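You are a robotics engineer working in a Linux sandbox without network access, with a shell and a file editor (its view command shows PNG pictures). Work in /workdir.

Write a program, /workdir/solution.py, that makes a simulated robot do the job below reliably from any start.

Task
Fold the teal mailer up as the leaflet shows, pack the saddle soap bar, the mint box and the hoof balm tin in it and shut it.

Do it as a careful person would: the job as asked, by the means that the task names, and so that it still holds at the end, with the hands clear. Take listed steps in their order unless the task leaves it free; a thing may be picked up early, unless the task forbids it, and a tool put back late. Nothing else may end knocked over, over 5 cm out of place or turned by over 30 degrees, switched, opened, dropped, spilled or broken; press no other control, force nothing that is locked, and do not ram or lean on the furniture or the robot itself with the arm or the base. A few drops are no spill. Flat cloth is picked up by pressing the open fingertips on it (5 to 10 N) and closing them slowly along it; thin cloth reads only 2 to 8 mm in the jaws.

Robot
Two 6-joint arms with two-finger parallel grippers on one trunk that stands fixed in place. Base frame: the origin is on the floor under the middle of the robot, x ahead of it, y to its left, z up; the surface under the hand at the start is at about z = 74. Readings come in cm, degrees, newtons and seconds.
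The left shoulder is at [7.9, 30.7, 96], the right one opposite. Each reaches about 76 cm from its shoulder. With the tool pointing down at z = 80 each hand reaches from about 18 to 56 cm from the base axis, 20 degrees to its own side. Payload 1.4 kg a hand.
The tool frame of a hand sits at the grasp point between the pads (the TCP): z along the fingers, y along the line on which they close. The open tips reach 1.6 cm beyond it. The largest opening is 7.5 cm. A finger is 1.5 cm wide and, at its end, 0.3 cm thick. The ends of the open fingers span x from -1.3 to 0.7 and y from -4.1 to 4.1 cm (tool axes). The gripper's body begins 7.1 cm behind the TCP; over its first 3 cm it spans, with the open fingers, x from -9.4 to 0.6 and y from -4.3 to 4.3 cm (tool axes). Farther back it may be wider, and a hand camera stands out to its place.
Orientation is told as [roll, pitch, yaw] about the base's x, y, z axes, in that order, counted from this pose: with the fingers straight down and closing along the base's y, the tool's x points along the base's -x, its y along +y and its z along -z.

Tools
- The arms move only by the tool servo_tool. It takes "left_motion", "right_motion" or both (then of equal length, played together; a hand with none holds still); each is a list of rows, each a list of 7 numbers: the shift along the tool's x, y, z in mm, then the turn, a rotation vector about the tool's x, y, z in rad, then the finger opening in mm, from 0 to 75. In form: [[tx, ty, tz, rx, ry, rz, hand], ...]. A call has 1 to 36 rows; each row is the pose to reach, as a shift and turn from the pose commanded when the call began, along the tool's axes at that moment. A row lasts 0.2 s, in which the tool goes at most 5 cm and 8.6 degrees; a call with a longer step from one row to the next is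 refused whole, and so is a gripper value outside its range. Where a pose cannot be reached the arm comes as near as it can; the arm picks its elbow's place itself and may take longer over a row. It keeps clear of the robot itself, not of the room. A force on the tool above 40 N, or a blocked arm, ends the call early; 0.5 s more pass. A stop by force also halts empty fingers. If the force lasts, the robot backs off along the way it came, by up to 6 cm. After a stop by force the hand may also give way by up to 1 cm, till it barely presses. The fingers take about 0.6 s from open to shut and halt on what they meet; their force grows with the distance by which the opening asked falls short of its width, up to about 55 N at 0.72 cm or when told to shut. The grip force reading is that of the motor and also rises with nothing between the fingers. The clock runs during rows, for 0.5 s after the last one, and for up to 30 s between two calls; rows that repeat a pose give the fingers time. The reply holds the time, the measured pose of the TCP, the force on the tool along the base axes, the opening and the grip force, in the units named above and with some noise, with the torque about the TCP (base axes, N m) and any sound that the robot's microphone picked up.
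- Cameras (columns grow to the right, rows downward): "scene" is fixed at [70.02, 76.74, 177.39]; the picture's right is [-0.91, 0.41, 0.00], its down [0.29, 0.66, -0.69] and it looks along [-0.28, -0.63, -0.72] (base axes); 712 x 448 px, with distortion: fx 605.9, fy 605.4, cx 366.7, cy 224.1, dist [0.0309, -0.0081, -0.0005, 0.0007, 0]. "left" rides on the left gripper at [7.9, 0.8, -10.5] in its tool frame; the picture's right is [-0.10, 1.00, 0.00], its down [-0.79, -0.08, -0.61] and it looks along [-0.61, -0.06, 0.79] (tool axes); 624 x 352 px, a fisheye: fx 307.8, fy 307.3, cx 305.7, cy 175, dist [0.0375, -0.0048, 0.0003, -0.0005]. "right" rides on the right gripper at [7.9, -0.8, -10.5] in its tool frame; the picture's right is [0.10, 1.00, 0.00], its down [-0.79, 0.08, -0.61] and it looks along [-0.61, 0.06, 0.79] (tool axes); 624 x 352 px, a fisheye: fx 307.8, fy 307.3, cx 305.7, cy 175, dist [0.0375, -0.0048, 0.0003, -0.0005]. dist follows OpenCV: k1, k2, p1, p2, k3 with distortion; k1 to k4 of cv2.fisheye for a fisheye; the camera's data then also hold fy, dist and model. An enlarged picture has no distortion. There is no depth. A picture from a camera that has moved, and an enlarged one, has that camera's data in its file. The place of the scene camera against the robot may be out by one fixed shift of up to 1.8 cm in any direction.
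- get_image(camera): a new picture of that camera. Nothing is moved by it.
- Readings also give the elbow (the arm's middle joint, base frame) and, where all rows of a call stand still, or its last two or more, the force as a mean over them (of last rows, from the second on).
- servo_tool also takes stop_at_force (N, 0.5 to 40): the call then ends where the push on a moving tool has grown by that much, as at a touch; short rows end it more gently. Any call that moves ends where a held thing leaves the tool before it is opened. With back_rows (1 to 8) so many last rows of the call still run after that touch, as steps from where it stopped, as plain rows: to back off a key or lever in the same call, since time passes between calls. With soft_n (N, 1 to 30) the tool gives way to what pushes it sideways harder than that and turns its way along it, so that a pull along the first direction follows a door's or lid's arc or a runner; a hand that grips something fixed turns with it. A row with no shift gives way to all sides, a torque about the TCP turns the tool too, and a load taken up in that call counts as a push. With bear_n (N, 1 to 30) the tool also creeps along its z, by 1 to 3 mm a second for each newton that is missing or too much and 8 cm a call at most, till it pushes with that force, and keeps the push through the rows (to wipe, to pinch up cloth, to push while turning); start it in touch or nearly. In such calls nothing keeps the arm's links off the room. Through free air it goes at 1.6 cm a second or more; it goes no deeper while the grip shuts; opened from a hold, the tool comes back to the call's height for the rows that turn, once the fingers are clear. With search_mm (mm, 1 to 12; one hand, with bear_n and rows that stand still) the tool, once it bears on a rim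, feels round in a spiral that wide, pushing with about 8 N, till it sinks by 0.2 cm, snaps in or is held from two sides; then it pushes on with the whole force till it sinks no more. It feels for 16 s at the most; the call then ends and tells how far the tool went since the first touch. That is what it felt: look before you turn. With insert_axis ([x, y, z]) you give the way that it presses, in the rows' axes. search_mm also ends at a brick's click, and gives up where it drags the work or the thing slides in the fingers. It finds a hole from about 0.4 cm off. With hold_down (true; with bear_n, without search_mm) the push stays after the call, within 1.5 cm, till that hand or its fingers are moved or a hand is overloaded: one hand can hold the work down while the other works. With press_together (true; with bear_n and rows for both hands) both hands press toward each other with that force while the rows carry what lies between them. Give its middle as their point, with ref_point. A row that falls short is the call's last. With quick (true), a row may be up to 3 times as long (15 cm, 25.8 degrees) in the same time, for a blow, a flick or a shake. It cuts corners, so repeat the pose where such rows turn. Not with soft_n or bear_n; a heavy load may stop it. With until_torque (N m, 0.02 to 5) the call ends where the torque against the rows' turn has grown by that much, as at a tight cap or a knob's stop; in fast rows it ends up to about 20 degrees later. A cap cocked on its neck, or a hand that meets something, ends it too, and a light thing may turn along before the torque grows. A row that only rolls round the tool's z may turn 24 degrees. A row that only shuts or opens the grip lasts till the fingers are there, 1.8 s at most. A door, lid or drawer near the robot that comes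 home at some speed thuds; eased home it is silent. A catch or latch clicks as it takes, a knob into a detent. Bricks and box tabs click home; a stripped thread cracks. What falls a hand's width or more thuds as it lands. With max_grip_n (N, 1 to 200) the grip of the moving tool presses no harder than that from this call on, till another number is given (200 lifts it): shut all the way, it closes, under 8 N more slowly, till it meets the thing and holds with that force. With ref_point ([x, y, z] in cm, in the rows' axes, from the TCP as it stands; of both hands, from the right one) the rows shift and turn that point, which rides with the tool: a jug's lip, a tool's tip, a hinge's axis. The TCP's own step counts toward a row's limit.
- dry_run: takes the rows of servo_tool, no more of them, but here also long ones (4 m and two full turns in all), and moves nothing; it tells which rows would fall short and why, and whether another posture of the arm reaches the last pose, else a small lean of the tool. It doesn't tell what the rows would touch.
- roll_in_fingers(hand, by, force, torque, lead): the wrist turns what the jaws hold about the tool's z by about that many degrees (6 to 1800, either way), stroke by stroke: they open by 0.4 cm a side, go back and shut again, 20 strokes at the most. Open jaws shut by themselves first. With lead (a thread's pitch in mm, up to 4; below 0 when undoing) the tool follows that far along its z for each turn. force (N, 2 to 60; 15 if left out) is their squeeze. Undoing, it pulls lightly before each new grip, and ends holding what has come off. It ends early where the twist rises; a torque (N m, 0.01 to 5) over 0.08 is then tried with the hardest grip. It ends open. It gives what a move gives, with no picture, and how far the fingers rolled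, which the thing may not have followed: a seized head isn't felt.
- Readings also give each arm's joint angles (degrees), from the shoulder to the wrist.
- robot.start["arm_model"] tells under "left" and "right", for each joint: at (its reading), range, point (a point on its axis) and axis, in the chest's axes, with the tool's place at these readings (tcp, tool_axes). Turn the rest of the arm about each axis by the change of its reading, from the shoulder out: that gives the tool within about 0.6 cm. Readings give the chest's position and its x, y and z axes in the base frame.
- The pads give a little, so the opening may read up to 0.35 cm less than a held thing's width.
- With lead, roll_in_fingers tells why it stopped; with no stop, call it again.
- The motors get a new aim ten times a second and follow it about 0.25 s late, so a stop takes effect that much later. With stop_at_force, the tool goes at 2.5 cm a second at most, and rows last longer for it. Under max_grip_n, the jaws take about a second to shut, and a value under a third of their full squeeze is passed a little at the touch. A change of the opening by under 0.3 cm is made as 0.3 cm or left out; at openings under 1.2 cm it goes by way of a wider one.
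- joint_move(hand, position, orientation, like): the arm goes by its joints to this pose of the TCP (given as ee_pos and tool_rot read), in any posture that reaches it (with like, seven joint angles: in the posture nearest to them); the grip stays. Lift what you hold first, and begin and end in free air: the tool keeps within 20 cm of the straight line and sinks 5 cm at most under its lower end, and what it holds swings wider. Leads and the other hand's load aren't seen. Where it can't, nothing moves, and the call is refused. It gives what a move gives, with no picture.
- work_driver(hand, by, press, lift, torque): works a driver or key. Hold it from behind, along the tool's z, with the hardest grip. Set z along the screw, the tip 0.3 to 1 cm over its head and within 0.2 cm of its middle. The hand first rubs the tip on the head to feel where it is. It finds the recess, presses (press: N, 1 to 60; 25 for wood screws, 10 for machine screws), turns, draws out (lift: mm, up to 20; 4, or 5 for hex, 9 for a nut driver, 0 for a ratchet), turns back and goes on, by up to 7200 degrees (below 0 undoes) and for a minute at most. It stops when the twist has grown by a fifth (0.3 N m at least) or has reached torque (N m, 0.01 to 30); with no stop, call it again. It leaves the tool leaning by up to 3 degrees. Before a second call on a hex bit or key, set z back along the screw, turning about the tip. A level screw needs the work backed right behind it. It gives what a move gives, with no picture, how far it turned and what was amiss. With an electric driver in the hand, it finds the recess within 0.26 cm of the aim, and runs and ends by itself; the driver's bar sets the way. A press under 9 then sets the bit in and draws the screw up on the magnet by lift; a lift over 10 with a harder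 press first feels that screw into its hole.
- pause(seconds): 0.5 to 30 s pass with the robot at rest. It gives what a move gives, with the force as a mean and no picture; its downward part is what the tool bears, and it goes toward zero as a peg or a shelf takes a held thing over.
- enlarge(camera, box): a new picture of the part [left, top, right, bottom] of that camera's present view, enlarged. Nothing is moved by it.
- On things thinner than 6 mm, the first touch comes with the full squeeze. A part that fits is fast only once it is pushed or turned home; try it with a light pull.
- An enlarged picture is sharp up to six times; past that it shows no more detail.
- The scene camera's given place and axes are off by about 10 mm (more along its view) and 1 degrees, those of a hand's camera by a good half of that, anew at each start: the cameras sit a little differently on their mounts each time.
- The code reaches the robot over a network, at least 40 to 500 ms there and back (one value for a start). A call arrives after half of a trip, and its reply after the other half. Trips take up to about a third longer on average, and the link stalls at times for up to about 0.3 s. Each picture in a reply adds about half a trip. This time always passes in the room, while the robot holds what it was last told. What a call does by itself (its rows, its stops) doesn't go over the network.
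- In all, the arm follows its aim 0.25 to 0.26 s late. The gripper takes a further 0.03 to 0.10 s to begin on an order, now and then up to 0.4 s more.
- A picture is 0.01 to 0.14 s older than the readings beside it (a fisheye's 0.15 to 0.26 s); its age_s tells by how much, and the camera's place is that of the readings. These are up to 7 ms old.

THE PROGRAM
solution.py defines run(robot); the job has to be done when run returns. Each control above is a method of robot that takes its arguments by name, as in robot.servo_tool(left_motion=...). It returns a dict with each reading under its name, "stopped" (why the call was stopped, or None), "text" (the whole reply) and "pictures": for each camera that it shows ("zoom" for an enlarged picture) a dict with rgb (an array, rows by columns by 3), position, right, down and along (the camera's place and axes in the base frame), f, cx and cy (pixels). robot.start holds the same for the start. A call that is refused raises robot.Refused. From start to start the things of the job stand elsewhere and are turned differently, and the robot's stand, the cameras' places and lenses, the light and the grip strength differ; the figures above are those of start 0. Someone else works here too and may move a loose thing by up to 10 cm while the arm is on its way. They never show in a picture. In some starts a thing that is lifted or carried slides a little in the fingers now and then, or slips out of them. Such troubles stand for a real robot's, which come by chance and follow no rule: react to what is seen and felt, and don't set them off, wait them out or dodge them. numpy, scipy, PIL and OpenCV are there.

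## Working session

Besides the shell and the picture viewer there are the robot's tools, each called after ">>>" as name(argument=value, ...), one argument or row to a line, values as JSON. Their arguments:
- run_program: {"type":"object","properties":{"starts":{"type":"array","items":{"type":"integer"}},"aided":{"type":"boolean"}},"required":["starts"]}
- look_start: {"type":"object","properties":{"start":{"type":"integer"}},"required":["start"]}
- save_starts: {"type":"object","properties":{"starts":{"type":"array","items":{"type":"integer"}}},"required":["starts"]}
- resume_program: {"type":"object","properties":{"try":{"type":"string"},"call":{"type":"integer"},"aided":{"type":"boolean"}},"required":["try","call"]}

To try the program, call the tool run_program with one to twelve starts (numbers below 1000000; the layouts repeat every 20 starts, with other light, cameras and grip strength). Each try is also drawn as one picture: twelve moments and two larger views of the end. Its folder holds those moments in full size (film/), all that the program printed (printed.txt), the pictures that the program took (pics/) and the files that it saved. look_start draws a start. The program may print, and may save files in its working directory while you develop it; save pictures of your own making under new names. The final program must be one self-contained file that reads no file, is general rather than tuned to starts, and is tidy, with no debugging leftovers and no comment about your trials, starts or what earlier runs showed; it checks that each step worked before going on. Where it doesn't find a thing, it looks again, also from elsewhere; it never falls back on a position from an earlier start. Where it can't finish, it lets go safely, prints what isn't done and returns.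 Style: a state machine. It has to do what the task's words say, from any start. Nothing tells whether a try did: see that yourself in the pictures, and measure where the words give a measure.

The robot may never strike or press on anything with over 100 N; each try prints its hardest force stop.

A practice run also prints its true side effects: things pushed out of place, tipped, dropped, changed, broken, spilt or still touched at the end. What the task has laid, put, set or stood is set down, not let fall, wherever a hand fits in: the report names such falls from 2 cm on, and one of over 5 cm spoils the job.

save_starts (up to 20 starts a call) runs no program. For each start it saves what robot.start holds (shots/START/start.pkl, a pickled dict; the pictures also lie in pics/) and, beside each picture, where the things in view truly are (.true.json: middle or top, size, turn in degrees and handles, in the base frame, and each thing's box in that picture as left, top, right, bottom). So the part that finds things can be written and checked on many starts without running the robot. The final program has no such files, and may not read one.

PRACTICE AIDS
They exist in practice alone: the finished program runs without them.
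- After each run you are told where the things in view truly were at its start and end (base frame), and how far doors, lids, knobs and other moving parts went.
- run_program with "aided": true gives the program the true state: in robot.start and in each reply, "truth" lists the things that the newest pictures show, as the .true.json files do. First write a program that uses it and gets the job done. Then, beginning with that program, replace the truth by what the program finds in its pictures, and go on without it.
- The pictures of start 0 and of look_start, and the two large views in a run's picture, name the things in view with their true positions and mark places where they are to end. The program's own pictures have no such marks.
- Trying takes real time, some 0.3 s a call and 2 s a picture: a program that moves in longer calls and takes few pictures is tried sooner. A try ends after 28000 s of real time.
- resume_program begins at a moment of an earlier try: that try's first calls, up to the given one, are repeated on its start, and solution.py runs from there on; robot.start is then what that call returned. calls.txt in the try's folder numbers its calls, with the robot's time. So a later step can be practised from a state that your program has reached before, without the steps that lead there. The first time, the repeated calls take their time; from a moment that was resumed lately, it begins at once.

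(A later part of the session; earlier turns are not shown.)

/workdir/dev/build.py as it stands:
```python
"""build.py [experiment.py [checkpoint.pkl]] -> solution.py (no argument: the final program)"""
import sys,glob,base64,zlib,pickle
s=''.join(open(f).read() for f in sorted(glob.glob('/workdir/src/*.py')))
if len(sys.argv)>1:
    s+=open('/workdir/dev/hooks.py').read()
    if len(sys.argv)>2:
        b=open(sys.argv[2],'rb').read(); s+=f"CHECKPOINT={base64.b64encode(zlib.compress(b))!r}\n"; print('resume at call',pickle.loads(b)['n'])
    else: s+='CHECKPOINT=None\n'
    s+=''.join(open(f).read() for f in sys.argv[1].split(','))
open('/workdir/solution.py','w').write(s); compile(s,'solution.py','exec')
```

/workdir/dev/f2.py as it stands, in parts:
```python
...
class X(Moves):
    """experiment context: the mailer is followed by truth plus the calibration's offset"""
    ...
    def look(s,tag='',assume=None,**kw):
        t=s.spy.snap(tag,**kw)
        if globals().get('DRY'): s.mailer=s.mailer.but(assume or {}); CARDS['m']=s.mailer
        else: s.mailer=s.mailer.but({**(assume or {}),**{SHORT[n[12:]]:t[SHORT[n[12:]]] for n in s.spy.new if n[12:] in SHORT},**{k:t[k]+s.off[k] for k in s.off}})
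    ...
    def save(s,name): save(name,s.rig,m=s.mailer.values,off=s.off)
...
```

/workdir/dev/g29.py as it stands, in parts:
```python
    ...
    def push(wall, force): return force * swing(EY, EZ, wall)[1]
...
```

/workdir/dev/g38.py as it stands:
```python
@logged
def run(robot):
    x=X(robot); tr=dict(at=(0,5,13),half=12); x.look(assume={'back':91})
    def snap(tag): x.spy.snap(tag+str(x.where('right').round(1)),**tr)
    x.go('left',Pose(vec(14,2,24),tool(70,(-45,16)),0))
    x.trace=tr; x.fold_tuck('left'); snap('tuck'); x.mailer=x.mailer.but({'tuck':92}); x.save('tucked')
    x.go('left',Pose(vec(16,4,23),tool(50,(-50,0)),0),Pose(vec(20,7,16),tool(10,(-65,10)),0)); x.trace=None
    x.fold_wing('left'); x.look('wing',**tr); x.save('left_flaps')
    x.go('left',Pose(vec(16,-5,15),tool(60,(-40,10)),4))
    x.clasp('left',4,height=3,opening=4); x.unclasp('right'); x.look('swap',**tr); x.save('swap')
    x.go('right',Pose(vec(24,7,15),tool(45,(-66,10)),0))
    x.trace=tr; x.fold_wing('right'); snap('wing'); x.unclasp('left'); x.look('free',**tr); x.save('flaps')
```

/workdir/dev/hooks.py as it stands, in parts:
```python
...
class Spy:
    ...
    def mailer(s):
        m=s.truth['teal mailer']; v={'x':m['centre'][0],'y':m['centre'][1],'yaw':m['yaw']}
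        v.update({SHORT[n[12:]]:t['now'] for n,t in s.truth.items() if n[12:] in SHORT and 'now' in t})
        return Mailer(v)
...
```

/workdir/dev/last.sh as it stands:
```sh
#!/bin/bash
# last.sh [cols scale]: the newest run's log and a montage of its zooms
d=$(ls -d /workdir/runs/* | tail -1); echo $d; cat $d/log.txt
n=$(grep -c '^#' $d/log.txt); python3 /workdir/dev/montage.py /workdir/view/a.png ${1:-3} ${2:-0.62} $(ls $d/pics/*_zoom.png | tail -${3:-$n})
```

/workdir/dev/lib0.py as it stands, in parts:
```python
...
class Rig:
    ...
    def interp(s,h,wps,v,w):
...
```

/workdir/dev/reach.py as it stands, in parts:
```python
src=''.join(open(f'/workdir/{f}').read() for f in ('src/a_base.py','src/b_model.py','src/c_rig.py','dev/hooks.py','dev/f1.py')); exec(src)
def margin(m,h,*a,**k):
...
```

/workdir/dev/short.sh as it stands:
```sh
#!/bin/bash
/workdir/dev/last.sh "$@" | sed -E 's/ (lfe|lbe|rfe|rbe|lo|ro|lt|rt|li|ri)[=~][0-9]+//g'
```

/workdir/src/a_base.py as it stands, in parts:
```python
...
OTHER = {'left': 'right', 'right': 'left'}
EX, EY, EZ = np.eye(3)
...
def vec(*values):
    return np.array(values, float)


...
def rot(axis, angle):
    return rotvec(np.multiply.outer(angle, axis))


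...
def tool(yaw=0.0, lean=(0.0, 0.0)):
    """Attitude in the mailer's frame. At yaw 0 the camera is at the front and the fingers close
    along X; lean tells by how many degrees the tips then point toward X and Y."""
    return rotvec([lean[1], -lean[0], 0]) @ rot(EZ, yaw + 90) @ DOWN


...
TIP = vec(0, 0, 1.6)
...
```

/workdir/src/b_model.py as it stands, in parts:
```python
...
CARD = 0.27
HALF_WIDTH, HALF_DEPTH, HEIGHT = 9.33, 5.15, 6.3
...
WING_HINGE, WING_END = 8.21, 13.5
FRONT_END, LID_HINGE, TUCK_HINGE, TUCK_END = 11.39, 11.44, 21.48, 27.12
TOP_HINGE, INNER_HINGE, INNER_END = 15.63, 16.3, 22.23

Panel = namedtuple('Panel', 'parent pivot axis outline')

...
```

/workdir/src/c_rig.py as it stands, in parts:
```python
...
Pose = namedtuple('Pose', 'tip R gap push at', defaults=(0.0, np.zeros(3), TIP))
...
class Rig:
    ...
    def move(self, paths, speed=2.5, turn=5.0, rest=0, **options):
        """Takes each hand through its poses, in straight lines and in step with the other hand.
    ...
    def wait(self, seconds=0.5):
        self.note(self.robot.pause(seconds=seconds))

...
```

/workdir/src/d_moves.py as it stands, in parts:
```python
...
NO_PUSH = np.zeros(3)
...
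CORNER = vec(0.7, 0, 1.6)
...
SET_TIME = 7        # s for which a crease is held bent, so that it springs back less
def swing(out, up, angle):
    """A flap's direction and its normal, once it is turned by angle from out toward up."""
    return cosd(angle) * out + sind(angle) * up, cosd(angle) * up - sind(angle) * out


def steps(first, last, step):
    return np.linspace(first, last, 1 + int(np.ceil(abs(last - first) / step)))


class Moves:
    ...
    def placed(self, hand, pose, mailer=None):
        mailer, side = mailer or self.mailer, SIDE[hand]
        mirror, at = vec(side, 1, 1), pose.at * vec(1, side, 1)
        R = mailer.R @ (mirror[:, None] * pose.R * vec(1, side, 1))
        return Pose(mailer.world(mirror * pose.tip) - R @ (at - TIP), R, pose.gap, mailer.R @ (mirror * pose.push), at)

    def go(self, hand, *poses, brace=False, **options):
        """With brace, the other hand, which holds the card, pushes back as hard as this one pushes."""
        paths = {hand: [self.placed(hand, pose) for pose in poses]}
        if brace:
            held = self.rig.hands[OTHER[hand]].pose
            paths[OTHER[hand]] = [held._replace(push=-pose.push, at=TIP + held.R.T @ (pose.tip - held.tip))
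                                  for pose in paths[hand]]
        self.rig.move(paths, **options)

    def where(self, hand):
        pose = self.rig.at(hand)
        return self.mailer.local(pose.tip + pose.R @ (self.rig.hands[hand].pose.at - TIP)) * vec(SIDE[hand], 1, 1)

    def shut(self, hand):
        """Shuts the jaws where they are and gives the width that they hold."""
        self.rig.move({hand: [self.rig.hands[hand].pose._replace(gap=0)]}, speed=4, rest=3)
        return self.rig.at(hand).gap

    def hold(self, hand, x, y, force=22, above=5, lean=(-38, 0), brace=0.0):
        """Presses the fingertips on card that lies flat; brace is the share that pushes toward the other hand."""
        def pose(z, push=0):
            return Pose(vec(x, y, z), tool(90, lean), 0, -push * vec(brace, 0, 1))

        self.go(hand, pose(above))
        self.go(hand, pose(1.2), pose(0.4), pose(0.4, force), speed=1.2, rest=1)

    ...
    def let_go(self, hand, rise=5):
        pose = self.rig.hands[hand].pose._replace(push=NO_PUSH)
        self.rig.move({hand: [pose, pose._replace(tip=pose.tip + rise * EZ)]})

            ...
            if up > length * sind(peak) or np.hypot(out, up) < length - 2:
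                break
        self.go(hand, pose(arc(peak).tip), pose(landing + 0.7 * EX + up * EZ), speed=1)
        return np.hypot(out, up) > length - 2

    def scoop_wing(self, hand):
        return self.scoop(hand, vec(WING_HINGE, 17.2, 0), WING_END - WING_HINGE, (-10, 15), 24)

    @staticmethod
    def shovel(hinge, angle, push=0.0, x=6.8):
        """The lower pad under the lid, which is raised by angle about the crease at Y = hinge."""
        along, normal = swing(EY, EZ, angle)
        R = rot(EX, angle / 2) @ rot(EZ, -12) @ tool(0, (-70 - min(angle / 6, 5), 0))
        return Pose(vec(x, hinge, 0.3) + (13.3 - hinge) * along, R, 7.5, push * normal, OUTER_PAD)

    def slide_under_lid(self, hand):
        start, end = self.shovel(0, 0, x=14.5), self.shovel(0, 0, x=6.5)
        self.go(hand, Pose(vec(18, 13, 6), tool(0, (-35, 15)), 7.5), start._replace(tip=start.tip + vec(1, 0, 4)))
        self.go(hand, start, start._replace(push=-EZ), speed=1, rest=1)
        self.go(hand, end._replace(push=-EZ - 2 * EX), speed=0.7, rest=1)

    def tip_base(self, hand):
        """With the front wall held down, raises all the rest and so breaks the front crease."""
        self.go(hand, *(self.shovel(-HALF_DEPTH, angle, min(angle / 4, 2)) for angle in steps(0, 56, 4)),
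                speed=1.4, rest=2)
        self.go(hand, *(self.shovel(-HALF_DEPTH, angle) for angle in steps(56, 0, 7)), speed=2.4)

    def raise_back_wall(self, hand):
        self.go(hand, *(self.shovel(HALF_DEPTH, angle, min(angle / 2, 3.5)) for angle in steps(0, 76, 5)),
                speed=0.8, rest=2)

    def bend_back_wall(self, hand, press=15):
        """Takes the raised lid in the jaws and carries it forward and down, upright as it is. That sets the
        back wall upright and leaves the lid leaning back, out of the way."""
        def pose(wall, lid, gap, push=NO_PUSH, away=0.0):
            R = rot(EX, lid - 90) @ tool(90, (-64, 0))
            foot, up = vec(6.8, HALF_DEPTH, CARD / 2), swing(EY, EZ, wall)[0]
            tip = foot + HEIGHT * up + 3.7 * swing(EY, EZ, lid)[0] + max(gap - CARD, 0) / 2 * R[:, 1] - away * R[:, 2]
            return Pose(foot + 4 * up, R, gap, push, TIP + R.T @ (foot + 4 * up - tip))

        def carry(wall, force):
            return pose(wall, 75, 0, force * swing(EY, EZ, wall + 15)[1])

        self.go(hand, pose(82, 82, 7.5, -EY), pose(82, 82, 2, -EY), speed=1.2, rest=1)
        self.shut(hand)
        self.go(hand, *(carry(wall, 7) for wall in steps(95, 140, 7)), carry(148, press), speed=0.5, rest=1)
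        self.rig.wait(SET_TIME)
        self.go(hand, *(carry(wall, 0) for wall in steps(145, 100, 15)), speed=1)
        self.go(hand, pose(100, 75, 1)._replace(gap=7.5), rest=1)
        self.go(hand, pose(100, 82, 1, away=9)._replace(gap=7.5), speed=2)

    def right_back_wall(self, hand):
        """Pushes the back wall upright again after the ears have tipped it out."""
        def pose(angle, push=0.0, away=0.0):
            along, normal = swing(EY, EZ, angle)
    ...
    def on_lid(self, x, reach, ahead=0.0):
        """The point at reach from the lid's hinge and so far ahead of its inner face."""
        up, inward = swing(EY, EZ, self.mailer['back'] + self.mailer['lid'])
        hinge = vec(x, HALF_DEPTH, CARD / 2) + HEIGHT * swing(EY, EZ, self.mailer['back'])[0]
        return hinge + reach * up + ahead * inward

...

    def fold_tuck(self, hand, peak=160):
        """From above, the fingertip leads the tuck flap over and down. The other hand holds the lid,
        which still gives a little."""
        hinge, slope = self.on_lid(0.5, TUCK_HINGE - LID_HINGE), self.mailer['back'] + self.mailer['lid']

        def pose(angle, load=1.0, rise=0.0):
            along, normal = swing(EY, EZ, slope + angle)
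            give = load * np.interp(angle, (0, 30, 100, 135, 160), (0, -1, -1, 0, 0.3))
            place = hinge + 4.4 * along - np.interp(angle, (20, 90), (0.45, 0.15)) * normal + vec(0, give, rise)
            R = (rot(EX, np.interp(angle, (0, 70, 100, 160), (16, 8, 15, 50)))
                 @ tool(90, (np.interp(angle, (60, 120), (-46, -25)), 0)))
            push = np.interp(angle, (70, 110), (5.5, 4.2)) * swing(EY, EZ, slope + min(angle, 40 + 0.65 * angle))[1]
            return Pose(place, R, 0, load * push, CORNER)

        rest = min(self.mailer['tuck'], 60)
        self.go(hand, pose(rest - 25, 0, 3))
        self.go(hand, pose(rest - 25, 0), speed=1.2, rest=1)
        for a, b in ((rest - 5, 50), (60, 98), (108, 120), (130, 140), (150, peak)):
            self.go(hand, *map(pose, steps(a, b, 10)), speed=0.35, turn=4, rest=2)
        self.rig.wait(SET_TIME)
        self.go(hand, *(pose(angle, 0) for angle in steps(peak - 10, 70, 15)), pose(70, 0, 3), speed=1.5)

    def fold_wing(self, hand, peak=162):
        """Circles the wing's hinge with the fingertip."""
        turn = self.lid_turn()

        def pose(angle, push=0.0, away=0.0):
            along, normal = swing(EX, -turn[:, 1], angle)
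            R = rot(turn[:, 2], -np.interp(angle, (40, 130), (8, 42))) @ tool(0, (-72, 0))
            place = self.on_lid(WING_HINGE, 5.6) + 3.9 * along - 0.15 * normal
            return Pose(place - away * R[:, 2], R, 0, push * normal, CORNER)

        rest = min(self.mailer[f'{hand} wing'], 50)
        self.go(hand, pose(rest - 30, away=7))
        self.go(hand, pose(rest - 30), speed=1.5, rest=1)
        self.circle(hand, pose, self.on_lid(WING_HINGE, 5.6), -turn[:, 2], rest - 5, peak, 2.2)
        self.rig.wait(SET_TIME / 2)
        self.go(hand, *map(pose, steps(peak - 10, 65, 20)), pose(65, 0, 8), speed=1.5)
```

```bash
cd /workdir
python3 - <<'E'
s=open('src/d_moves.py').read()
s=s.replace('''            paths[OTHER[hand]] = [held._replace(push=-pose.push, at=TIP + held.R.T @ (pose.tip - held.tip))
                                  for pose in paths[hand]]''','''            paths[OTHER[hand]] = [held._replace(push=-brace * pose.push * vec(1, 1, 0)) for pose in paths[hand]]''')
s=s.replace('''    def go(self, hand, *poses, brace=False, **options):
        """With brace, the other hand, which holds the card, pushes back as hard as this one pushes."""''','''    def go(self, hand, *poses, brace=0.0, **options):
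        """With brace, the other hand, which holds the card, pushes back by that share of this one's level push."""''')
s=s.replace('''speed=0.35, turn=4, rest=2)
        self.rig.wait(SET_TIME)
        self.go(hand, *(pose(angle, 0) for angle in steps(peak - 10, 70, 15)), pose(70, 0, 3), speed=1.5)''','''speed=0.35, turn=4, rest=2, brace=1.5 * (a > 100))
        self.rig.wait(SET_TIME)
        self.go(hand, *(pose(angle, 0) for angle in steps(peak - 10, 70, 15)), pose(70, 0, 3), speed=1.5, brace=1)''')
s=s.replace("np.interp(angle, (0, 30, 100, 135, 160), (0, -1, -1, 0, 0.3))","np.interp(angle, (0, 30, 100, 160), (0, -1, -1, 0))").replace("np.interp(angle, (70, 110), (5.5, 4.2))","np.interp(angle, (70, 110, 150), (5.5, 4.2, 5))")
s=s.replace('''    def fold_wing(self, hand, peak=162):
        """Circles the wing's hinge with the fingertip."""''','''    def fold_wing(self, hand, give, peak=162):
        """Circles the wing's hinge with the fingertip; at the end the lid gives way by so much."""''')
s=s.replace("place = self.on_lid(WING_HINGE, 5.6) + 3.9 * along - 0.15 * normal","place = self.on_lid(WING_HINGE, 5.2, -np.interp(angle, (110, 160), (0, give))) + 4 * along - 0.15 * normal").replace("self.on_lid(WING_HINGE, 5.6), -turn","self.on_lid(WING_HINGE, 5.2), -turn")
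open('src/d_moves.py','w').write(s)
s=open('dev/g38.py').read().replace("fold_wing('left')","fold_wing('left',.7)").replace("fold_wing('right')","fold_wing('right',1.7)")
open('dev/g38.py','w').write(s)
E
python3 dev/build.py dev/f2.py,dev/g38.py runs/066_start7/ck_lid_held.pkl; CARDS='lid,right wing,back' python3 dev/dry.py
```

```text
resume at call 213
time 99
okfold_tuck:942 card -0.0@0/9 rfinger/right wing
fold_tuck:942 card -0.0@0/8 rfinger/right wing
fold_tuck:942 card -0.0@0/8 rfinger/right wing
fold_tuck:944 card -0.0@0/17 rfinger/right wing
unclasp:661 card -0.0@0/10 rfinger/right wing
circle:916 card 0.3@3/5 rfinger/right wing
circle:916 card -0.1@1/3 rfinger/right wing
fold_wing:961 card 0.0@0/17 rfinger/right wing
```

>>> resume_program(
  try="066_start7",
  call=213,
  aided=true,
)

```text
start 7: the program ran to its end; ended at 600 s after 54 calls; force stops 0; side effects: none; picture: runs/076_start7/film.png
truly, at the start (base frame, cm): teal mailer middle [38.3, -1.0, 74.1], turned -90.0 degrees; saddle soap bar middle [64.7, 21.2, 74.9], turned -48.0 degrees; teal mailer inside top [38.7, -1.0, 74.3], turned -90.0 degrees; mint box middle [52.5, 30.1, 74.8], turned 78.0 degrees; hoof balm tin middle [36.5, -51.7, 74.9], turned 162.0 degrees; teal mailer right front ear middle [30.0, -12.2, 74.1], turned to -0.0 degrees (shut 90.0, open 0.0); teal mailer right outer wall middle [38.2, -13.5, 74.1], turned to -0.0 degrees (shut 90.0, open 0.0); teal mailer right wall top middle [38.2, -17.0, 74.1], turned to -0.0 degrees (shut 90.0, open 0.0); teal mailer left front ear middle [30.2, 10.3, 74.1], turned to -0.0 degrees (shut 90.0, open 0.0); teal mailer front wall middle [30.0, -1.0, 74.1], turned to 0.0 degrees (shut 90.0, open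 0.0); teal mailer right inner wall middle [38.2, -20.4, 74.1], turned to -0.0 degrees (shut 90.0, open 0.0); teal mailer left outer wall middle [38.3, 11.5, 74.1], turned to -0.0 degrees (shut 90.0, open 0.0); teal mailer left wall top middle [38.3, 15.0, 74.1], turned to -0.0 degrees (shut 90.0, open 0.0); teal mailer left inner wall middle [38.4, 18.4, 74.1], turned to -0.0 degrees (shut 90.0, open 0.0); teal mailer right back ear middle [46.4, -12.3, 74.1], turned to 0.0 degrees (shut 90.0, open 0.0); teal mailer left back ear middle [46.5, 10.2, 74.1], turned to 0.0 degrees (shut 90.0, open 0.0)
truly, at the end (base frame, cm): teal mailer middle [39.7, -1.5, 74.1], turned -94.0 degrees; saddle soap bar middle [64.7, 21.2, 74.9], turned -48.0 degrees; teal mailer inside top [40.1, -1.5, 74.3], turned -94.0 degrees; mint box middle [52.5, 30.1, 74.8], turned 78.0 degrees; hoof balm tin middle [36.5, -51.7, 74.9], turned 162.0 degrees; teal mailer left wall top middle [40.4, 7.5, 80.4], turned to 94.7 degrees (shut 90.0, open 0.0); teal mailer left lid wing middle [44.1, 6.3, 85.7], turned to 93.4 degrees (shut 90.0, open 0.0); teal mailer left outer wall middle [40.5, 7.8, 77.3], turned to 89.6 degrees (shut 90.0, open 0.0); teal mailer left inner wall middle [40.4, 7.1, 77.3], turned to 84.6 degrees (shut 90.0, open 0.0); teal mailer right lid wing middle [42.8, -10.0, 85.7], turned to 88.6 degrees (shut 90.0, open 0.0); teal mailer left back ear middle [43.3, 7.3, 77.2], turned to 89.4 degrees (shut 90.0, open 0.0); teal mailer front wall middle [34.6, -1.1, 77.3], turned to 90.2 degrees (shut 90.0, open 0.0); teal mailer right wall top middle [39.1, -10.5, 80.5], turned to 81.0 degrees (shut 90.0, open 0.0); teal mailer tuck flap middle [43.8, -1.8, 91.2], turned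 to 80.4 degrees (shut 90.0, open 0.0); teal mailer lid middle [45.7, -1.9, 85.4], turned to -7.9 degrees (shut 90.0, open 0.0); teal mailer right outer wall middle [39.0, -10.8, 77.3], turned to 89.6 degrees (shut 90.0, open 0.0)
truly, parts that move: teal mailer right front ear turns from 90 (shut) to 0 (open) degrees: -0 at the start, -0 to 89.5 on the way, 89.5 at the end; teal mailer right outer wall turns from 90 (shut) to 0 (open) degrees: -0 at the start, -0 to 89.6 on the way, 89.6 at the end; teal mailer right wall top turns from 90 (shut) to 0 (open) degrees: -0 at the start, -0 to 81 on the way, 81 at the end; teal mailer left front ear turns from 90 (shut) to 0 (open) degrees: -0 at the start, -0 to -0 on the way, -0 at the end; teal mailer front wall turns from 90 (shut) to 0 (open) degrees: 0 at the start, 0 to 90.3 on the way, 90.2 at the end; teal mailer right inner wall turns from 90 (shut) to 0 (open) degrees: -0 at the start, -0 to 98.3 on the way, 98.3 at the end; teal mailer left outer wall turns from 90 (shut) to 0 (open) degrees: -0 at the start, -0 to 89.6 on the way, 89.6 at the end; teal mailer left wall top turns from 90 (shut) to 0 (open) degrees: -0 at the start, -0 to 94.8 on the way, 94.7 at the end
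```

```bash
cd /workdir; dev/short.sh 4 0.52 12
```

```text
/workdir/runs/076_start7
#214 t486  M(39.1,-1.1,-94) tilt0 front~90 back~89 lid=-11 tuck=-1 rw=4 ? front,back
#219 t499 l[ 0.6  3.3 19.4] e[ 0.1  0.1 -0.5] g0.00/37 M(37.7,-0.7,-91) tilt1 front=90 back=91 lid=-11 tuck=41 rw=4 ? 
#221 t503 l[ 0.7  1.4 16.2] e[ 0.2 -0.  -0.4] g0.00/37 M(37.8,-0.7,-92) tilt0 front~90 back=91 lid=-12 tuck=102 rw=4 ? front
#223 t506 l[ 0.7  1.8 14.7] e[ 0.2 -0.2 -0.2] g0.00/37 M(37.9,-0.7,-93) tilt0 front~90 back=91 lid=-12 tuck=124 rw=3 ? front
#225 t509 l[ 0.5  2.9 14.2] e[-0.  -0.   0.6] g0.00/37 M(38.5,-1.2,-94) tilt2 front~90 back=90 lid=-9 tuck=131 rw=3 ? front
#227 t512 l[ 0.2  4.7 13.6] e[-0.3  0.2  1. ] g0.00/37 M(38.7,-1.4,-96) tilt22 front=90 back~90 lid=15 tuck=134 rw=2 ? back
#230 t524 tuck[ 6.7  6.4 11.4] M(38.7,-1.5,-94) tilt9 front=90 back=90 tuck=81 rw=4 ? 
saved tucked call 230
#242 t550 wing M(39.6,-1.7,-95) tilt4 front~90 back=90 lid=-5 tuck=80 lw=93 rw=3 ? front
saved left_flaps call 242
#249 t568 swap M(39.7,-1.5,-94) tilt0 front=90 back=90 lid=-8 tuck~80 lw=93 rw=9 ? tuck
saved swap call 249
#254 t578 r[11.5  3.2 11.9] e[-0.1 -0.5  0.1] g0.00/39 M(39.7,-1.5,-94) tilt0 front=90 back~90 lid~-8 tuck~80 lw=93 rw=26 ? back,lid,tuck
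#256 t580 r[ 9.8  1.9 11.9] e[ 0.1 -0.2 -0.1] g0.00/39 M(39.7,-1.5,-94) tilt0 front=90 back~90 lid~-8 tuck~80 lw=93 rw=62 ? back,lid,tuck
#258 t581 r[ 7.7  1.6 12.1] e[ 0.  -0.2 -0. ] g0.00/39 M(39.7,-1.5,-94) tilt0 front=90 back~90 lid~-8 tuck=80 lw~93 rw=100 ? back,lid
#260 t583 r[ 5.8  3.4 12. ] e[0.  0.1 0.1] g0.00/40 M(39.7,-1.5,-94) tilt0 front=90 back~90 lid=-12 tuck=80 lw~93 rw=127 ? back
#262 t585 r[ 4.7  6.4 12. ] e[0.2 0.4 0.5] g0.00/39 M(39.7,-1.5,-94) tilt0 front=90 back=88 lid=-29 tuck=80 lw~93 rw=152 ? 
#265 t594 wing[17.3  0.6 14.9] M(39.7,-1.5,-94) tilt0 front=90 back=89 lid=-8 tuck~80 lw=93 rw=89 ? tuck
#267 t599 free M(39.7,-1.5,-94) tilt0 front=90 back~89 lid=-8 tuck=80 lw=93 rw=89 ? back
saved flaps call 267
```

```bash
cd /workdir
python3 - <<'E'
s=open('src/d_moves.py').read()
a=s.index("    def go(self"); b=s.index("    def where(")
s=s[:a]+'''    def go(self, hand, *poses, **options):
        self.rig.move({hand: [self.placed(hand, pose) for pose in poses]}, **options)

'''+s[b:]
s=s.replace('''    def shut(self, hand):
        """Shuts the jaws where they are and gives the width that they hold."""
        self.rig.move({hand: [self.rig.hands[hand].pose._replace(gap=0)]}, speed=4, rest=3)''','''    def shut(self, hand, force=200):
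        """Shuts the jaws where they are and gives the width that they hold."""
        self.rig.move({hand: [self.rig.hands[hand].pose._replace(gap=0)]}, speed=4, rest=3, max_grip_n=force)''')
a=s.index("    def fold_tuck("); b=s.index("    def fold_wing(")
s=s[:a]+'''    def fold_tuck(self, hand, peak=132):
        """From above, the fingertip leads the tuck flap over and down. The other hand holds the lid,
        which still gives a little."""
        hinge, slope = self.on_lid(0.5, TUCK_HINGE - LID_HINGE), self.mailer['back'] + self.mailer['lid']

        def pose(angle, load=1.0, rise=0.0):
            along, normal = swing(EY, EZ, slope + angle)
            give = load * np.interp(angle, (0, 30, 100, 135), (0, -1, -1, -0.5))
            place = hinge + 4.4 * along - np.interp(angle, (20, 90), (0.45, 0.15)) * normal + vec(0, give, rise)
            R = (rot(EX, np.interp(angle, (0, 70, 100, 135), (16, 8, 15, 32)))
                 @ tool(90, (np.interp(angle, (60, 120), (-46, -25)), 0)))
            push = np.interp(angle, (70, 110), (5.5, 4.4)) * swing(EY, EZ, slope + min(angle, 40 + 0.6 * angle))[1]
            return Pose(place, R, 0, load * push, CORNER)

        rest = min(self.mailer['tuck'], 60)
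        self.go(hand, pose(rest - 25, 0, 3))
        self.go(hand, pose(rest - 25, 0), speed=1.2, rest=1)
        self.go(hand, *map(pose, steps(rest - 5, peak, 9)), speed=0.35, turn=4)
        self.rig.wait(SET_TIME)
        self.go(hand, *(pose(angle, 0) for angle in steps(peak - 10, 65, 15)), pose(65, 0, 3), speed=1.5)

'''+s[b:]
s+='''
    @staticmethod
    def on_closing_lid(opening, back_from_edge=0.0):
        """A point on the lid's middle line, with the lid at that angle above the rim."""
        return vec(0.5, HALF_DEPTH, HEIGHT + CARD / 2) + (LID_LENGTH - back_from_edge) * swing(-EY, EZ, opening)[0]

    def take_lid(self, hand, grip=10):
        """One fingertip bends the tuck flap well in and draws the lid over; then the jaws pinch the two."""
        def pose(opening, tuck, gap, push=NO_PUSH, rise=0.0):
            along, normal = swing(EY, EZ, 180 - opening + tuck)
            place = self.on_closing_lid(opening) + 3.4 * along - 0.15 * normal + rise * EZ
            return Pose(place, rot(EX, np.interp(opening, (70, 100), (0, 8))) @ tool(90, (-35, 0)), gap, push,
                        CORNER + gap / 2 * EY)

        opening, tuck = 180 - self.mailer['back'] - self.mailer['lid'], self.mailer['tuck']
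        self.go(hand, pose(opening, tuck, 6, rise=3))
        self.go(hand, pose(opening, tuck, 6, rise=0.6), pose(opening, tuck, 6, -2 * EZ), speed=0.8, rest=1)
        for p in (pose(min(opening, 92), 103, 5.5, -4 * EZ), pose(80, 118, 5, vec(0, 0.5, -5)), pose(64, 124, 3.7, vec(0, 1, -5))):
            self.go(hand, p, speed=0.4, rest=1)
        return self.shut(hand, grip)

    def lower_lid(self, hand):
        """Carries the pinched tuck flap in behind the front wall; the rear finger then goes on with the lid alone."""
        def pinch(opening):
            R = rot(EX, 65 - opening) @ tool(90, (-35, 0))
            place = self.on_closing_lid(opening) + 3.05 * swing(EY, EZ, -opening - 25)[0]
            return Pose(place, R, 0, -np.interp(opening, (30, 64), (2.5, 4)) * EZ, CORNER)

        def press(opening, lean, gap, force):
            place = self.on_closing_lid(opening, 3.3) + 0.15 * EZ
            return Pose(place, rot(EX, lean) @ tool(90, (-35, 0)), gap, -force * EZ, CORNER - gap / 2 * EY)

        for a, b in ((60, 48), (42, 36), (30, 23)):
            self.go(hand, *map(pinch, steps(a, b, 6)), speed=0.5, turn=3, rest=1)
        self.go(hand, press(23, 36, 3.4, 3), press(21, 20, 4.5, 3), press(17, 10, 5.5, 3), speed=0.5, turn=4, max_grip_n=200)
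        self.go(hand, press(8, 8, 5.5, 4), speed=0.5, rest=1)
        self.go(hand, press(0, 8, 5.5, 6), speed=0.5, rest=1)
        self.go(hand, press(0, 8, 5.5, 16), speed=0.5, rest=3)
'''
s=s.replace("TUCK_HINGE - LID_HINGE","LID_LENGTH")
open('src/d_moves.py','w').write(s)
s=open('src/b_model.py').read()
s=s.replace("TOP_HINGE, INNER_HINGE, INNER_END = 15.63, 16.3, 22.23\n","TOP_HINGE, INNER_HINGE, INNER_END = 15.63, 16.3, 22.23\nLID_LENGTH = TUCK_HINGE - LID_HINGE\n")
open('src/b_model.py','w').write(s)
E
cat > dev/g39.py <<'E'
@logged
def run(robot):
    x=X(robot); tr=dict(at=(0,1,8),half=12); x.look()
    x.go('left',Pose(vec(24,-6,18),tool(45,(-20,10)),4))
    x.go('right',Pose(vec(14,0,23),tool(70,(-40,10)),6))
    x.trace=tr; print(x.take_lid('right')); x.spy.snap('pinched',**tr); x.save('lid_taken')
    x.lower_lid('right'); x.let_go('right'); x.rig.wait(2); x.look('free',**tr); x.save('shut')
E
python3 dev/build.py dev/f2.py,dev/g39.py runs/076_start7/ck_flaps.pkl; CARDS='front,right outer,left outer,back' python3 dev/dry.py
```

```text
resume at call 267
time 38
ok
```

>>> resume_program(
  try="076_start7",
  call=267,
  aided=true,
)

```text
start 7: the program ran to its end; ended at 649 s after 31 calls; force stops 0; side effects: none; picture: runs/077_start7/film.png
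truly, at the start (base frame, cm): teal mailer middle [38.3, -1.0, 74.1], turned -90.0 degrees; saddle soap bar middle [64.7, 21.2, 74.9], turned -48.0 degrees; teal mailer inside top [38.7, -1.0, 74.3], turned -90.0 degrees; mint box middle [52.5, 30.1, 74.8], turned 78.0 degrees; hoof balm tin middle [36.5, -51.7, 74.9], turned 162.0 degrees; teal mailer right front ear middle [30.0, -12.2, 74.1], turned to -0.0 degrees (shut 90.0, open 0.0); teal mailer right outer wall middle [38.2, -13.5, 74.1], turned to -0.0 degrees (shut 90.0, open 0.0); teal mailer right wall top middle [38.2, -17.0, 74.1], turned to -0.0 degrees (shut 90.0, open 0.0); teal mailer left front ear middle [30.2, 10.3, 74.1], turned to -0.0 degrees (shut 90.0, open 0.0); teal mailer front wall middle [30.0, -1.0, 74.1], turned to 0.0 degrees (shut 90.0, open 0.0); teal mailer right inner wall middle [38.2, -20.4, 74.1], turned to -0.0 degrees (shut 90.0, open 0.0); teal mailer left outer wall middle [38.3, 11.5, 74.1], turned to -0.0 degrees (shut 90.0, open 0.0); teal mailer left wall top middle [38.3, 15.0, 74.1], turned to -0.0 degrees (shut 90.0, open 0.0); teal mailer left inner wall middle [38.4, 18.4, 74.1], turned to -0.0 degrees (shut 90.0, open 0.0); teal mailer right back ear middle [46.4, -12.3, 74.1], turned to 0.0 degrees (shut 90.0, open 0.0); teal mailer left back ear middle [46.5, 10.2, 74.1], turned to 0.0 degrees (shut 90.0, open 0.0)
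truly, at the end (base frame, cm): teal mailer middle [37.8, -0.5, 74.1], turned -95.0 degrees; saddle soap bar middle [64.7, 21.2, 74.9], turned -48.0 degrees; mint box middle [52.5, 30.1, 74.8], turned 78.0 degrees; hoof balm tin middle [36.5, -51.7, 74.9], turned 162.0 degrees; teal mailer tuck flap middle [34.0, -0.2, 84.5], turned to 103.1 degrees (shut 90.0, open 0.0); teal mailer lid middle [39.1, -0.6, 83.7], turned to 47.6 degrees (shut 90.0, open 0.0); teal mailer right lid wing middle [36.8, -8.7, 82.0], turned to 88.6 degrees (shut 90.0, open 0.0); teal mailer right wall top middle [37.0, -9.5, 80.5], turned to 81.0 degrees (shut 90.0, open 0.0); teal mailer front wall middle [32.7, -0.1, 77.3], turned to 90.0 degrees (shut 90.0, open 0.0); teal mailer left lid wing middle [38.3, 7.5, 82.0], turned to 93.3 degrees (shut 90.0, open 0.0); teal mailer right inner wall middle [37.0, -9.1, 77.5], turned to 98.3 degrees (shut 90.0, open 0.0); teal mailer right front ear middle [34.1, -9.2, 77.2], turned to 89.5 degrees (shut 90.0, open 0.0); teal mailer back wall middle [42.9, -1.0, 77.3], turned to 91.1 degrees (shut 90.0, open 0.0); teal mailer left wall top middle [38.6, 8.5, 80.4], turned to 94.7 degrees (shut 90.0, open 0.0); teal mailer right outer wall middle [37.0, -9.8, 77.3], turned to 89.6 degrees (shut 90.0, open 0.0); teal mailer right back ear middle [39.8, -9.8, 77.1], turned to 89.5 degrees (shut 90.0, open 0.0)
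truly, parts that move: teal mailer right front ear turns from 90 (shut) to 0 (open) degrees: -0 at the start, -0 to 89.5 on the way, 89.5 at the end; teal mailer right outer wall turns from 90 (shut) to 0 (open) degrees: -0 at the start, -0 to 89.6 on the way, 89.6 at the end; teal mailer right wall top turns from 90 (shut) to 0 (open) degrees: -0 at the start, -0 to 81 on the way, 81 at the end; teal mailer left front ear turns from 90 (shut) to 0 (open) degrees: -0 at the start, -0 to -0 on the way, -0 at the end; teal mailer front wall turns from 90 (shut) to 0 (open) degrees: 0 at the start, 0 to 90.3 on the way, 90 at the end; teal mailer right inner wall turns from 90 (shut) to 0 (open) degrees: -0 at the start, -0 to 98.3 on the way, 98.3 at the end; teal mailer left outer wall turns from 90 (shut) to 0 (open) degrees: -0 at the start, -0 to 89.6 on the way, 89.6 at the end; teal mailer left wall top turns from 90 (shut) to 0 (open) degrees: -0 at the start, -0 to 94.8 on the way, 94.7 at the end
```

```bash
cd /workdir; dev/short.sh 4 0.52 12
```

```text
/workdir/runs/077_start7
#268 t600  M(39.7,-1.5,-94) tilt0 front=90 back~89 lid=-8 tuck=80 lw=93 rw=89 ? back
#273 t611 r[ 0.7  3.  17. ] e[ 0.2 -0.2 -0.6] g5.97/0 M(39.8,-1.5,-94) tilt0 front~90 back=89 lid=-7 tuck=89 lw=93 rw=89 ? front
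#275 t614 r[ 0.8  1.4 15.1] e[ 0.3 -0.8 -0.9] g5.67/0 M(39.8,-1.5,-94) tilt0 front=90 back=89 lid=3 tuck=107 lw=93 rw=89 ? 
#277 t617 r[ 0.9  0.1 13.6] e[ 0.4 -0.6 -0.7] g5.07/0 M(40.1,-1.6,-93) tilt0 front=90 back=90 lid=11 tuck=114 lw=93 rw=89 ? 
#279 t620 r[ 0.9 -0.4 12.1] e[ 0.4  0.6 -0.5] g3.66/2 M(40.4,-1.6,-93) tilt0 front=90 back=90 lid=23 tuck=126 lw=93 rw=89 ? 
1.26
#281 t624 pinched M(38.7,-1.1,-94) tilt0 front=90 back=91 lid=17 tuck=164 lw=93 rw=88 ? 
saved lid_taken call 281
#283 t627 r[ 0.5 -0.3 11.7] e[0.  0.4 0.7] g0.72/8 M(37.5,-1.1,-94) tilt0 front=90 back=91 lid=24 tuck=172 lw=93 rw=88 ? 
#285 t630 r[ 0.2 -1.1 10.9] e[-0.3  0.4  1.2] g0.72/8 M(37.7,-0.9,-94) tilt0 front=90 back=91 lid=37 tuck=172 lw=93 rw=88 ? 
#287 t632 r[-0.4 -1.4  9.7] e[-0.9  0.7  1.6] g0.75/9 M(38.5,-0.5,-95) tilt0 front=90 back=91 lid=52 tuck=172 lw=93 rw=88 ? 
#289 t636 r[ 0.1 -0.5  9.1] e[-0.4  0.8  0.6] g5.34/1 M(37.9,-0.6,-95) tilt0 front=90 back=91 lid=53 tuck=116 lw=93 rw=88 ? 
#291 t638 r[ 0.1 -1.2  7.9] e[-0.4  0.4  0.3] g5.34/1 M(37.9,-0.6,-95) tilt0 front=90 back=91 lid=70 tuck=109 lw=93 rw=89 ? 
#293 t640 r[ 0.2 -1.4  7. ] e[-0.3  0.2  0.4] g5.34/1 M(37.9,-0.6,-95) tilt0 front=90 back=91 lid=81 tuck=106 lw=93 rw=89 ? 
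#295 t642 r[ 0.5 -1.8  6.5] e[-0.  -0.2 -0.1] g5.37/2 M(37.9,-0.6,-95) tilt0 front=90 back=91 lid=82 tuck=105 lw=93 rw=89 ? 
#298 t648 free M(37.8,-0.5,-95) tilt0 front=90 back=91 lid=48 tuck=103 lw=93 rw=89 ? 
saved shut call 298
```

View /workdir/view/a.png

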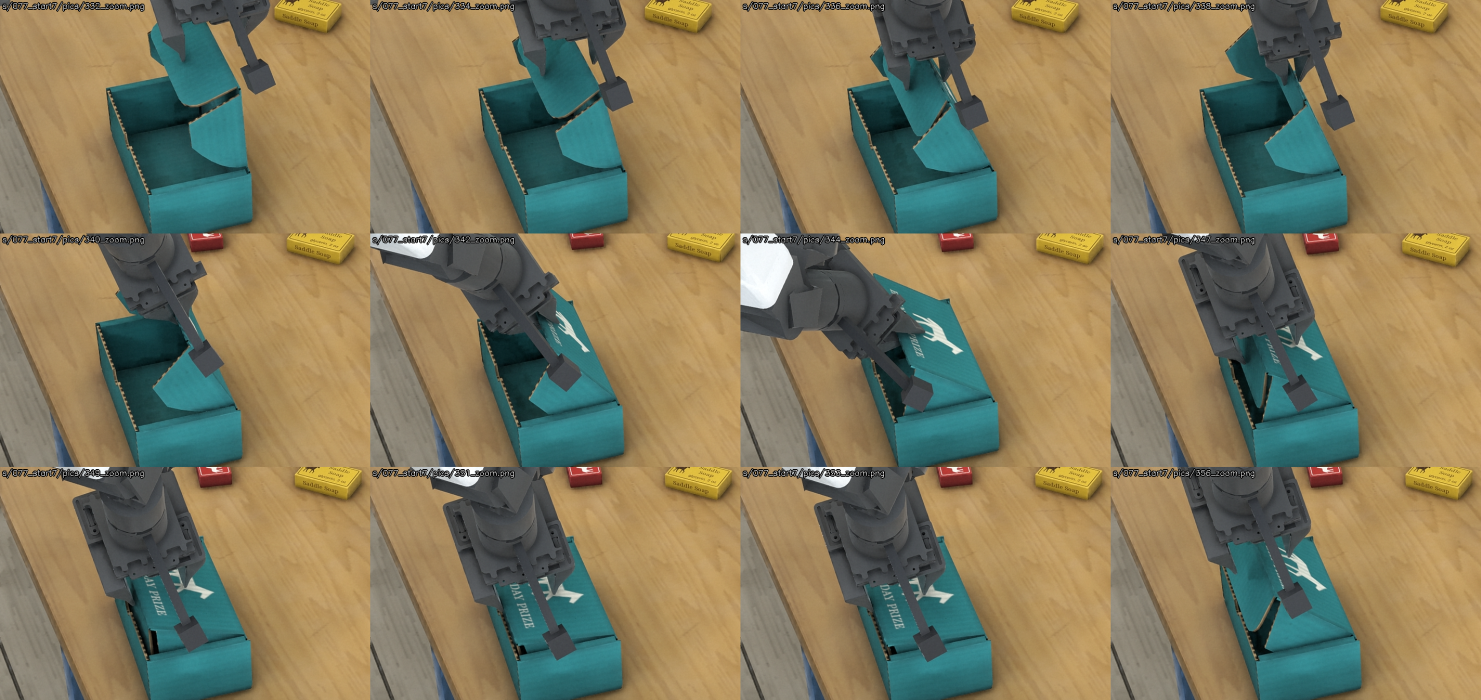

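```bash
cd /workdir
python3 - <<'E'
s=open('src/d_moves.py').read()
a=s.index("    def take_lid(")
s=s[:a]+'''    def take_lid(self, hand):
        """One fingertip bends the tuck flap well in and draws the lid over; then the jaws pinch the two."""
        def pose(opening, tuck, gap, push=NO_PUSH, rise=0.0):
            along, normal = swing(EY, EZ, 180 - opening + tuck)
            place = self.on_closing_lid(opening) + 3.4 * along - 0.15 * normal + rise * EZ
            return Pose(place, rot(EX, np.interp(opening, (70, 100), (0, 8))) @ tool(90, (-35, 0)), gap, push,
                        CORNER + gap / 2 * EY)

        opening, tuck = 180 - self.mailer['back'] - self.mailer['lid'], self.mailer['tuck']
        self.go(hand, pose(opening, tuck, 6, rise=3))
        self.go(hand, pose(opening, tuck, 6, rise=0.6), pose(opening, tuck, 6, -1.5 * EZ), speed=0.8, rest=1)
        self.go(hand, pose(min(opening, 92), 103, 5.5, -3 * EZ), pose(80, 118, 5, vec(0, 0.5, -4)),
                pose(64, 124, 3.7, vec(0, 0.5, -4.5)), speed=0.4, rest=1)
        self.go(hand, pose(63, 134, 2.8, -4.5 * EZ), speed=0.3, rest=2)

    def lower_lid(self, hand):
        """Carries the pinched tuck flap in behind the front wall; the rear finger then goes on with the lid alone."""
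        def pinch(opening):
            R = rot(EX, 65 - opening) @ tool(90, (-35, 0))
            place = self.on_closing_lid(opening) + 3.15 * swing(EY, EZ, -opening - 23)[0]
            return Pose(place, R, 2.8, -4.5 * EZ, CORNER)

        def press(opening, lean, gap, force):
            place = self.on_closing_lid(opening, 3.3) + 0.15 * EZ
            return Pose(place, rot(EX, lean) @ tool(90, (-35, 0)), gap, -force * EZ, CORNER - gap / 2 * EY)

        for a, b in ((60, 48), (42, 36), (30, 23)):
            self.go(hand, *map(pinch, steps(a, b, 6)), speed=0.5, turn=3, rest=1)
        self.go(hand, press(23, 36, 3.4, 4), press(21, 15, 4.5, 4), press(17, -8, 5, 4), speed=0.5, turn=4)
        self.go(hand, press(8, -8, 5, 5), speed=0.5, rest=1)
        self.go(hand, press(0, -8, 5, 8), speed=0.5, rest=1)
        self.go(hand, press(0, -8, 5, 16), speed=0.5, rest=3)
        self.go(hand, press(0, -8, 5, 26), speed=0.5, rest=3)
'''
open('src/d_moves.py','w').write(s)
E
python3 dev/build.py dev/f2.py,dev/g39.py runs/076_start7/ck_flaps.pkl; CARDS='front,right outer,left outer,back' python3 dev/dry.py
```

```text
resume at call 267
time 40
ok
```

>>> resume_program(
  try="076_start7",
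  call=267,
  aided=true,
)

```text
start 7: the program ran to its end; ended at 648 s after 30 calls; force stops 0; side effects: none; picture: runs/078_start7/film.png
truly, at the start (base frame, cm): teal mailer middle [38.3, -1.0, 74.1], turned -90.0 degrees; saddle soap bar middle [64.7, 21.2, 74.9], turned -48.0 degrees; teal mailer inside top [38.7, -1.0, 74.3], turned -90.0 degrees; mint box middle [52.5, 30.1, 74.8], turned 78.0 degrees; hoof balm tin middle [36.5, -51.7, 74.9], turned 162.0 degrees; teal mailer right front ear middle [30.0, -12.2, 74.1], turned to -0.0 degrees (shut 90.0, open 0.0); teal mailer right outer wall middle [38.2, -13.5, 74.1], turned to -0.0 degrees (shut 90.0, open 0.0); teal mailer right wall top middle [38.2, -17.0, 74.1], turned to -0.0 degrees (shut 90.0, open 0.0); teal mailer left front ear middle [30.2, 10.3, 74.1], turned to -0.0 degrees (shut 90.0, open 0.0); teal mailer front wall middle [30.0, -1.0, 74.1], turned to 0.0 degrees (shut 90.0, open 0.0); teal mailer right inner wall middle [38.2, -20.4, 74.1], turned to -0.0 degrees (shut 90.0, open 0.0); teal mailer left outer wall middle [38.3, 11.5, 74.1], turned to -0.0 degrees (shut 90.0, open 0.0); teal mailer left wall top middle [38.3, 15.0, 74.1], turned to -0.0 degrees (shut 90.0, open 0.0); teal mailer left inner wall middle [38.4, 18.4, 74.1], turned to -0.0 degrees (shut 90.0, open 0.0); teal mailer right back ear middle [46.4, -12.3, 74.1], turned to 0.0 degrees (shut 90.0, open 0.0); teal mailer left back ear middle [46.5, 10.2, 74.1], turned to 0.0 degrees (shut 90.0, open 0.0)
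truly, at the end (base frame, cm): teal mailer middle [39.1, -2.1, 74.1], turned -93.0 degrees; saddle soap bar middle [64.7, 21.2, 74.9], turned -48.0 degrees; teal mailer inside top [39.5, -2.1, 74.3], turned -93.0 degrees; mint box middle [52.5, 30.1, 74.8], turned 78.0 degrees; hoof balm tin middle [36.5, -51.7, 74.9], turned 162.0 degrees; teal mailer lid middle [39.1, -2.1, 80.2], turned to 91.4 degrees (shut 90.0, open 0.0); teal mailer front wall middle [33.9, -1.8, 77.3], turned to 89.2 degrees (shut 90.0, open 0.0); teal mailer tuck flap middle [34.2, -1.8, 77.2], turned to 88.1 degrees (shut 90.0, open 0.0); teal mailer right wall top middle [38.6, -11.1, 80.5], turned to 81.0 degrees (shut 90.0, open 0.0); teal mailer left wall top middle [39.6, 7.0, 80.4], turned to 94.6 degrees (shut 90.0, open 0.0); teal mailer right lid wing middle [38.8, -10.3, 77.9], turned to 89.1 degrees (shut 90.0, open 0.0); teal mailer left lid wing middle [39.7, 6.0, 77.9], turned to 93.3 degrees (shut 90.0, open 0.0); teal mailer back wall middle [44.2, -2.3, 77.3], turned to 91.2 degrees (shut 90.0, open 0.0); teal mailer right inner wall middle [38.7, -10.7, 77.5], turned to 98.2 degrees (shut 90.0, open 0.0); teal mailer right front ear middle [35.7, -10.9, 77.2], turned to 89.5 degrees (shut 90.0, open 0.0); teal mailer left front ear middle [36.6, 7.1, 77.2], turned to 89.5 degrees (shut 90.0, open 0.0)
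truly, parts that move: teal mailer right front ear turns from 90 (shut) to 0 (open) degrees: -0 at the start, -0 to 89.5 on the way, 89.5 at the end; teal mailer right outer wall turns from 90 (shut) to 0 (open) degrees: -0 at the start, -0 to 89.6 on the way, 89.6 at the end; teal mailer right wall top turns from 90 (shut) to 0 (open) degrees: -0 at the start, -0 to 81 on the way, 81 at the end; teal mailer left front ear turns from 90 (shut) to 0 (open) degrees: -0 at the start, -0 to 89.5 on the way, 89.5 at the end; teal mailer front wall turns from 90 (shut) to 0 (open) degrees: 0 at the start, 0 to 90.2 on the way, 89.2 at the end; teal mailer right inner wall turns from 90 (shut) to 0 (open) degrees: -0 at the start, -0 to 98.3 on the way, 98.2 at the end; teal mailer left outer wall turns from 90 (shut) to 0 (open) degrees: -0 at the start, -0 to 89.6 on the way, 89.6 at the end; teal mailer left wall top turns from 90 (shut) to 0 (open) degrees: -0 at the start, -0 to 94.7 on the way, 94.6 at the end
```

```bash
cd /workdir; dev/short.sh 4 0.52 12
```

```text
/workdir/runs/078_start7
#268 t600  M(39.7,-1.5,-94) tilt0 front=90 back~89 lid=-8 tuck=80 lw=93 rw=89 ? back
#273 t611 r[ 0.6  3.1 17.1] e[ 0.1 -0.1 -0.4] g5.97/0 M(39.8,-1.5,-94) tilt1 front~90 back=89 lid=-8 tuck=88 lw=93 rw=89 ? front
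#275 t617 r[ 0.8 -1.  12. ] e[ 0.3  0.1 -0.6] g3.72/2 M(40.1,-1.6,-93) tilt0 front=90 back=91 lid=24 tuck=124 lw=93 rw=89 ? 
#277 t620 r[ 0.8 -0.6 11.9] e[ 0.3  0.  -0.3] g2.76/3 M(39.7,-1.6,-93) tilt0 front=90 back=91 lid=26 tuck=138 lw=93 rw=89 ? 
None
#278 t620 pinched M(39.7,-1.6,-93) tilt0 front=90 back=91 lid=26 tuck=138 lw=93 rw=89 ? 
saved lid_taken call 278
#280 t623 r[ 1.  -1.1 10.2] e[ 0.5 -0.6 -0.7] g2.76/3 M(39.3,-1.8,-94) tilt0 front=90 back=91 lid=45 tuck=139 lw=93 rw=88 ? 
#282 t626 r[ 1.  -1.9  8.9] e[ 0.5 -0.6 -0.8] g2.79/4 M(39.2,-1.9,-93) tilt0 front=90 back=91 lid=58 tuck=138 lw=93 rw=88 ? 
#284 t628 r[ 1.  -2.6  7. ] e[ 0.5 -0.7 -1.1] g2.79/4 M(39.1,-2.0,-93) tilt0 front=90 back=91 lid=76 tuck=137 lw=93 rw=89 ? 
#286 t632 r[ 1.1 -1.   7.9] e[ 0.6  0.3 -0.6] g4.95/0 M(39.2,-2.1,-93) tilt0 front=90 back=91 lid=74 tuck=102 lw=93 rw=89 ? 
#288 t634 r[ 1.1 -1.3  7. ] e[ 0.6  0.2 -0.5] g4.95/0 M(39.1,-2.1,-93) tilt0 front=90 back=91 lid=83 tuck=96 lw=93 rw=89 ? 
#290 t636 r[ 1.2 -1.3  6.2] e[ 0.7  0.3 -0.4] g4.95/0 M(39.1,-2.1,-93) tilt0 front=89 back=91 lid=92 tuck=88 lw=93 rw=89 ? 
#292 t638 r[ 1.3 -1.5  6. ] e[ 0.8  0.1 -0.6] g4.92/0 M(39.1,-2.1,-93) tilt0 front=89 back=91 lid=92 tuck=88 lw=93 rw=89 ? 
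#294 t641 r[ 1.7 -1.8  5.3] e[ 1.2 -0.2 -1.3] g4.92/0 M(39.1,-2.1,-93) tilt0 front=89 back=91 lid=92 tuck=88 lw=93 rw=89 ? 
#297 t648 free M(39.1,-2.1,-93) tilt0 front=89 back=91 lid=91 tuck=88 lw=93 rw=89 ? 
saved shut call 297
```

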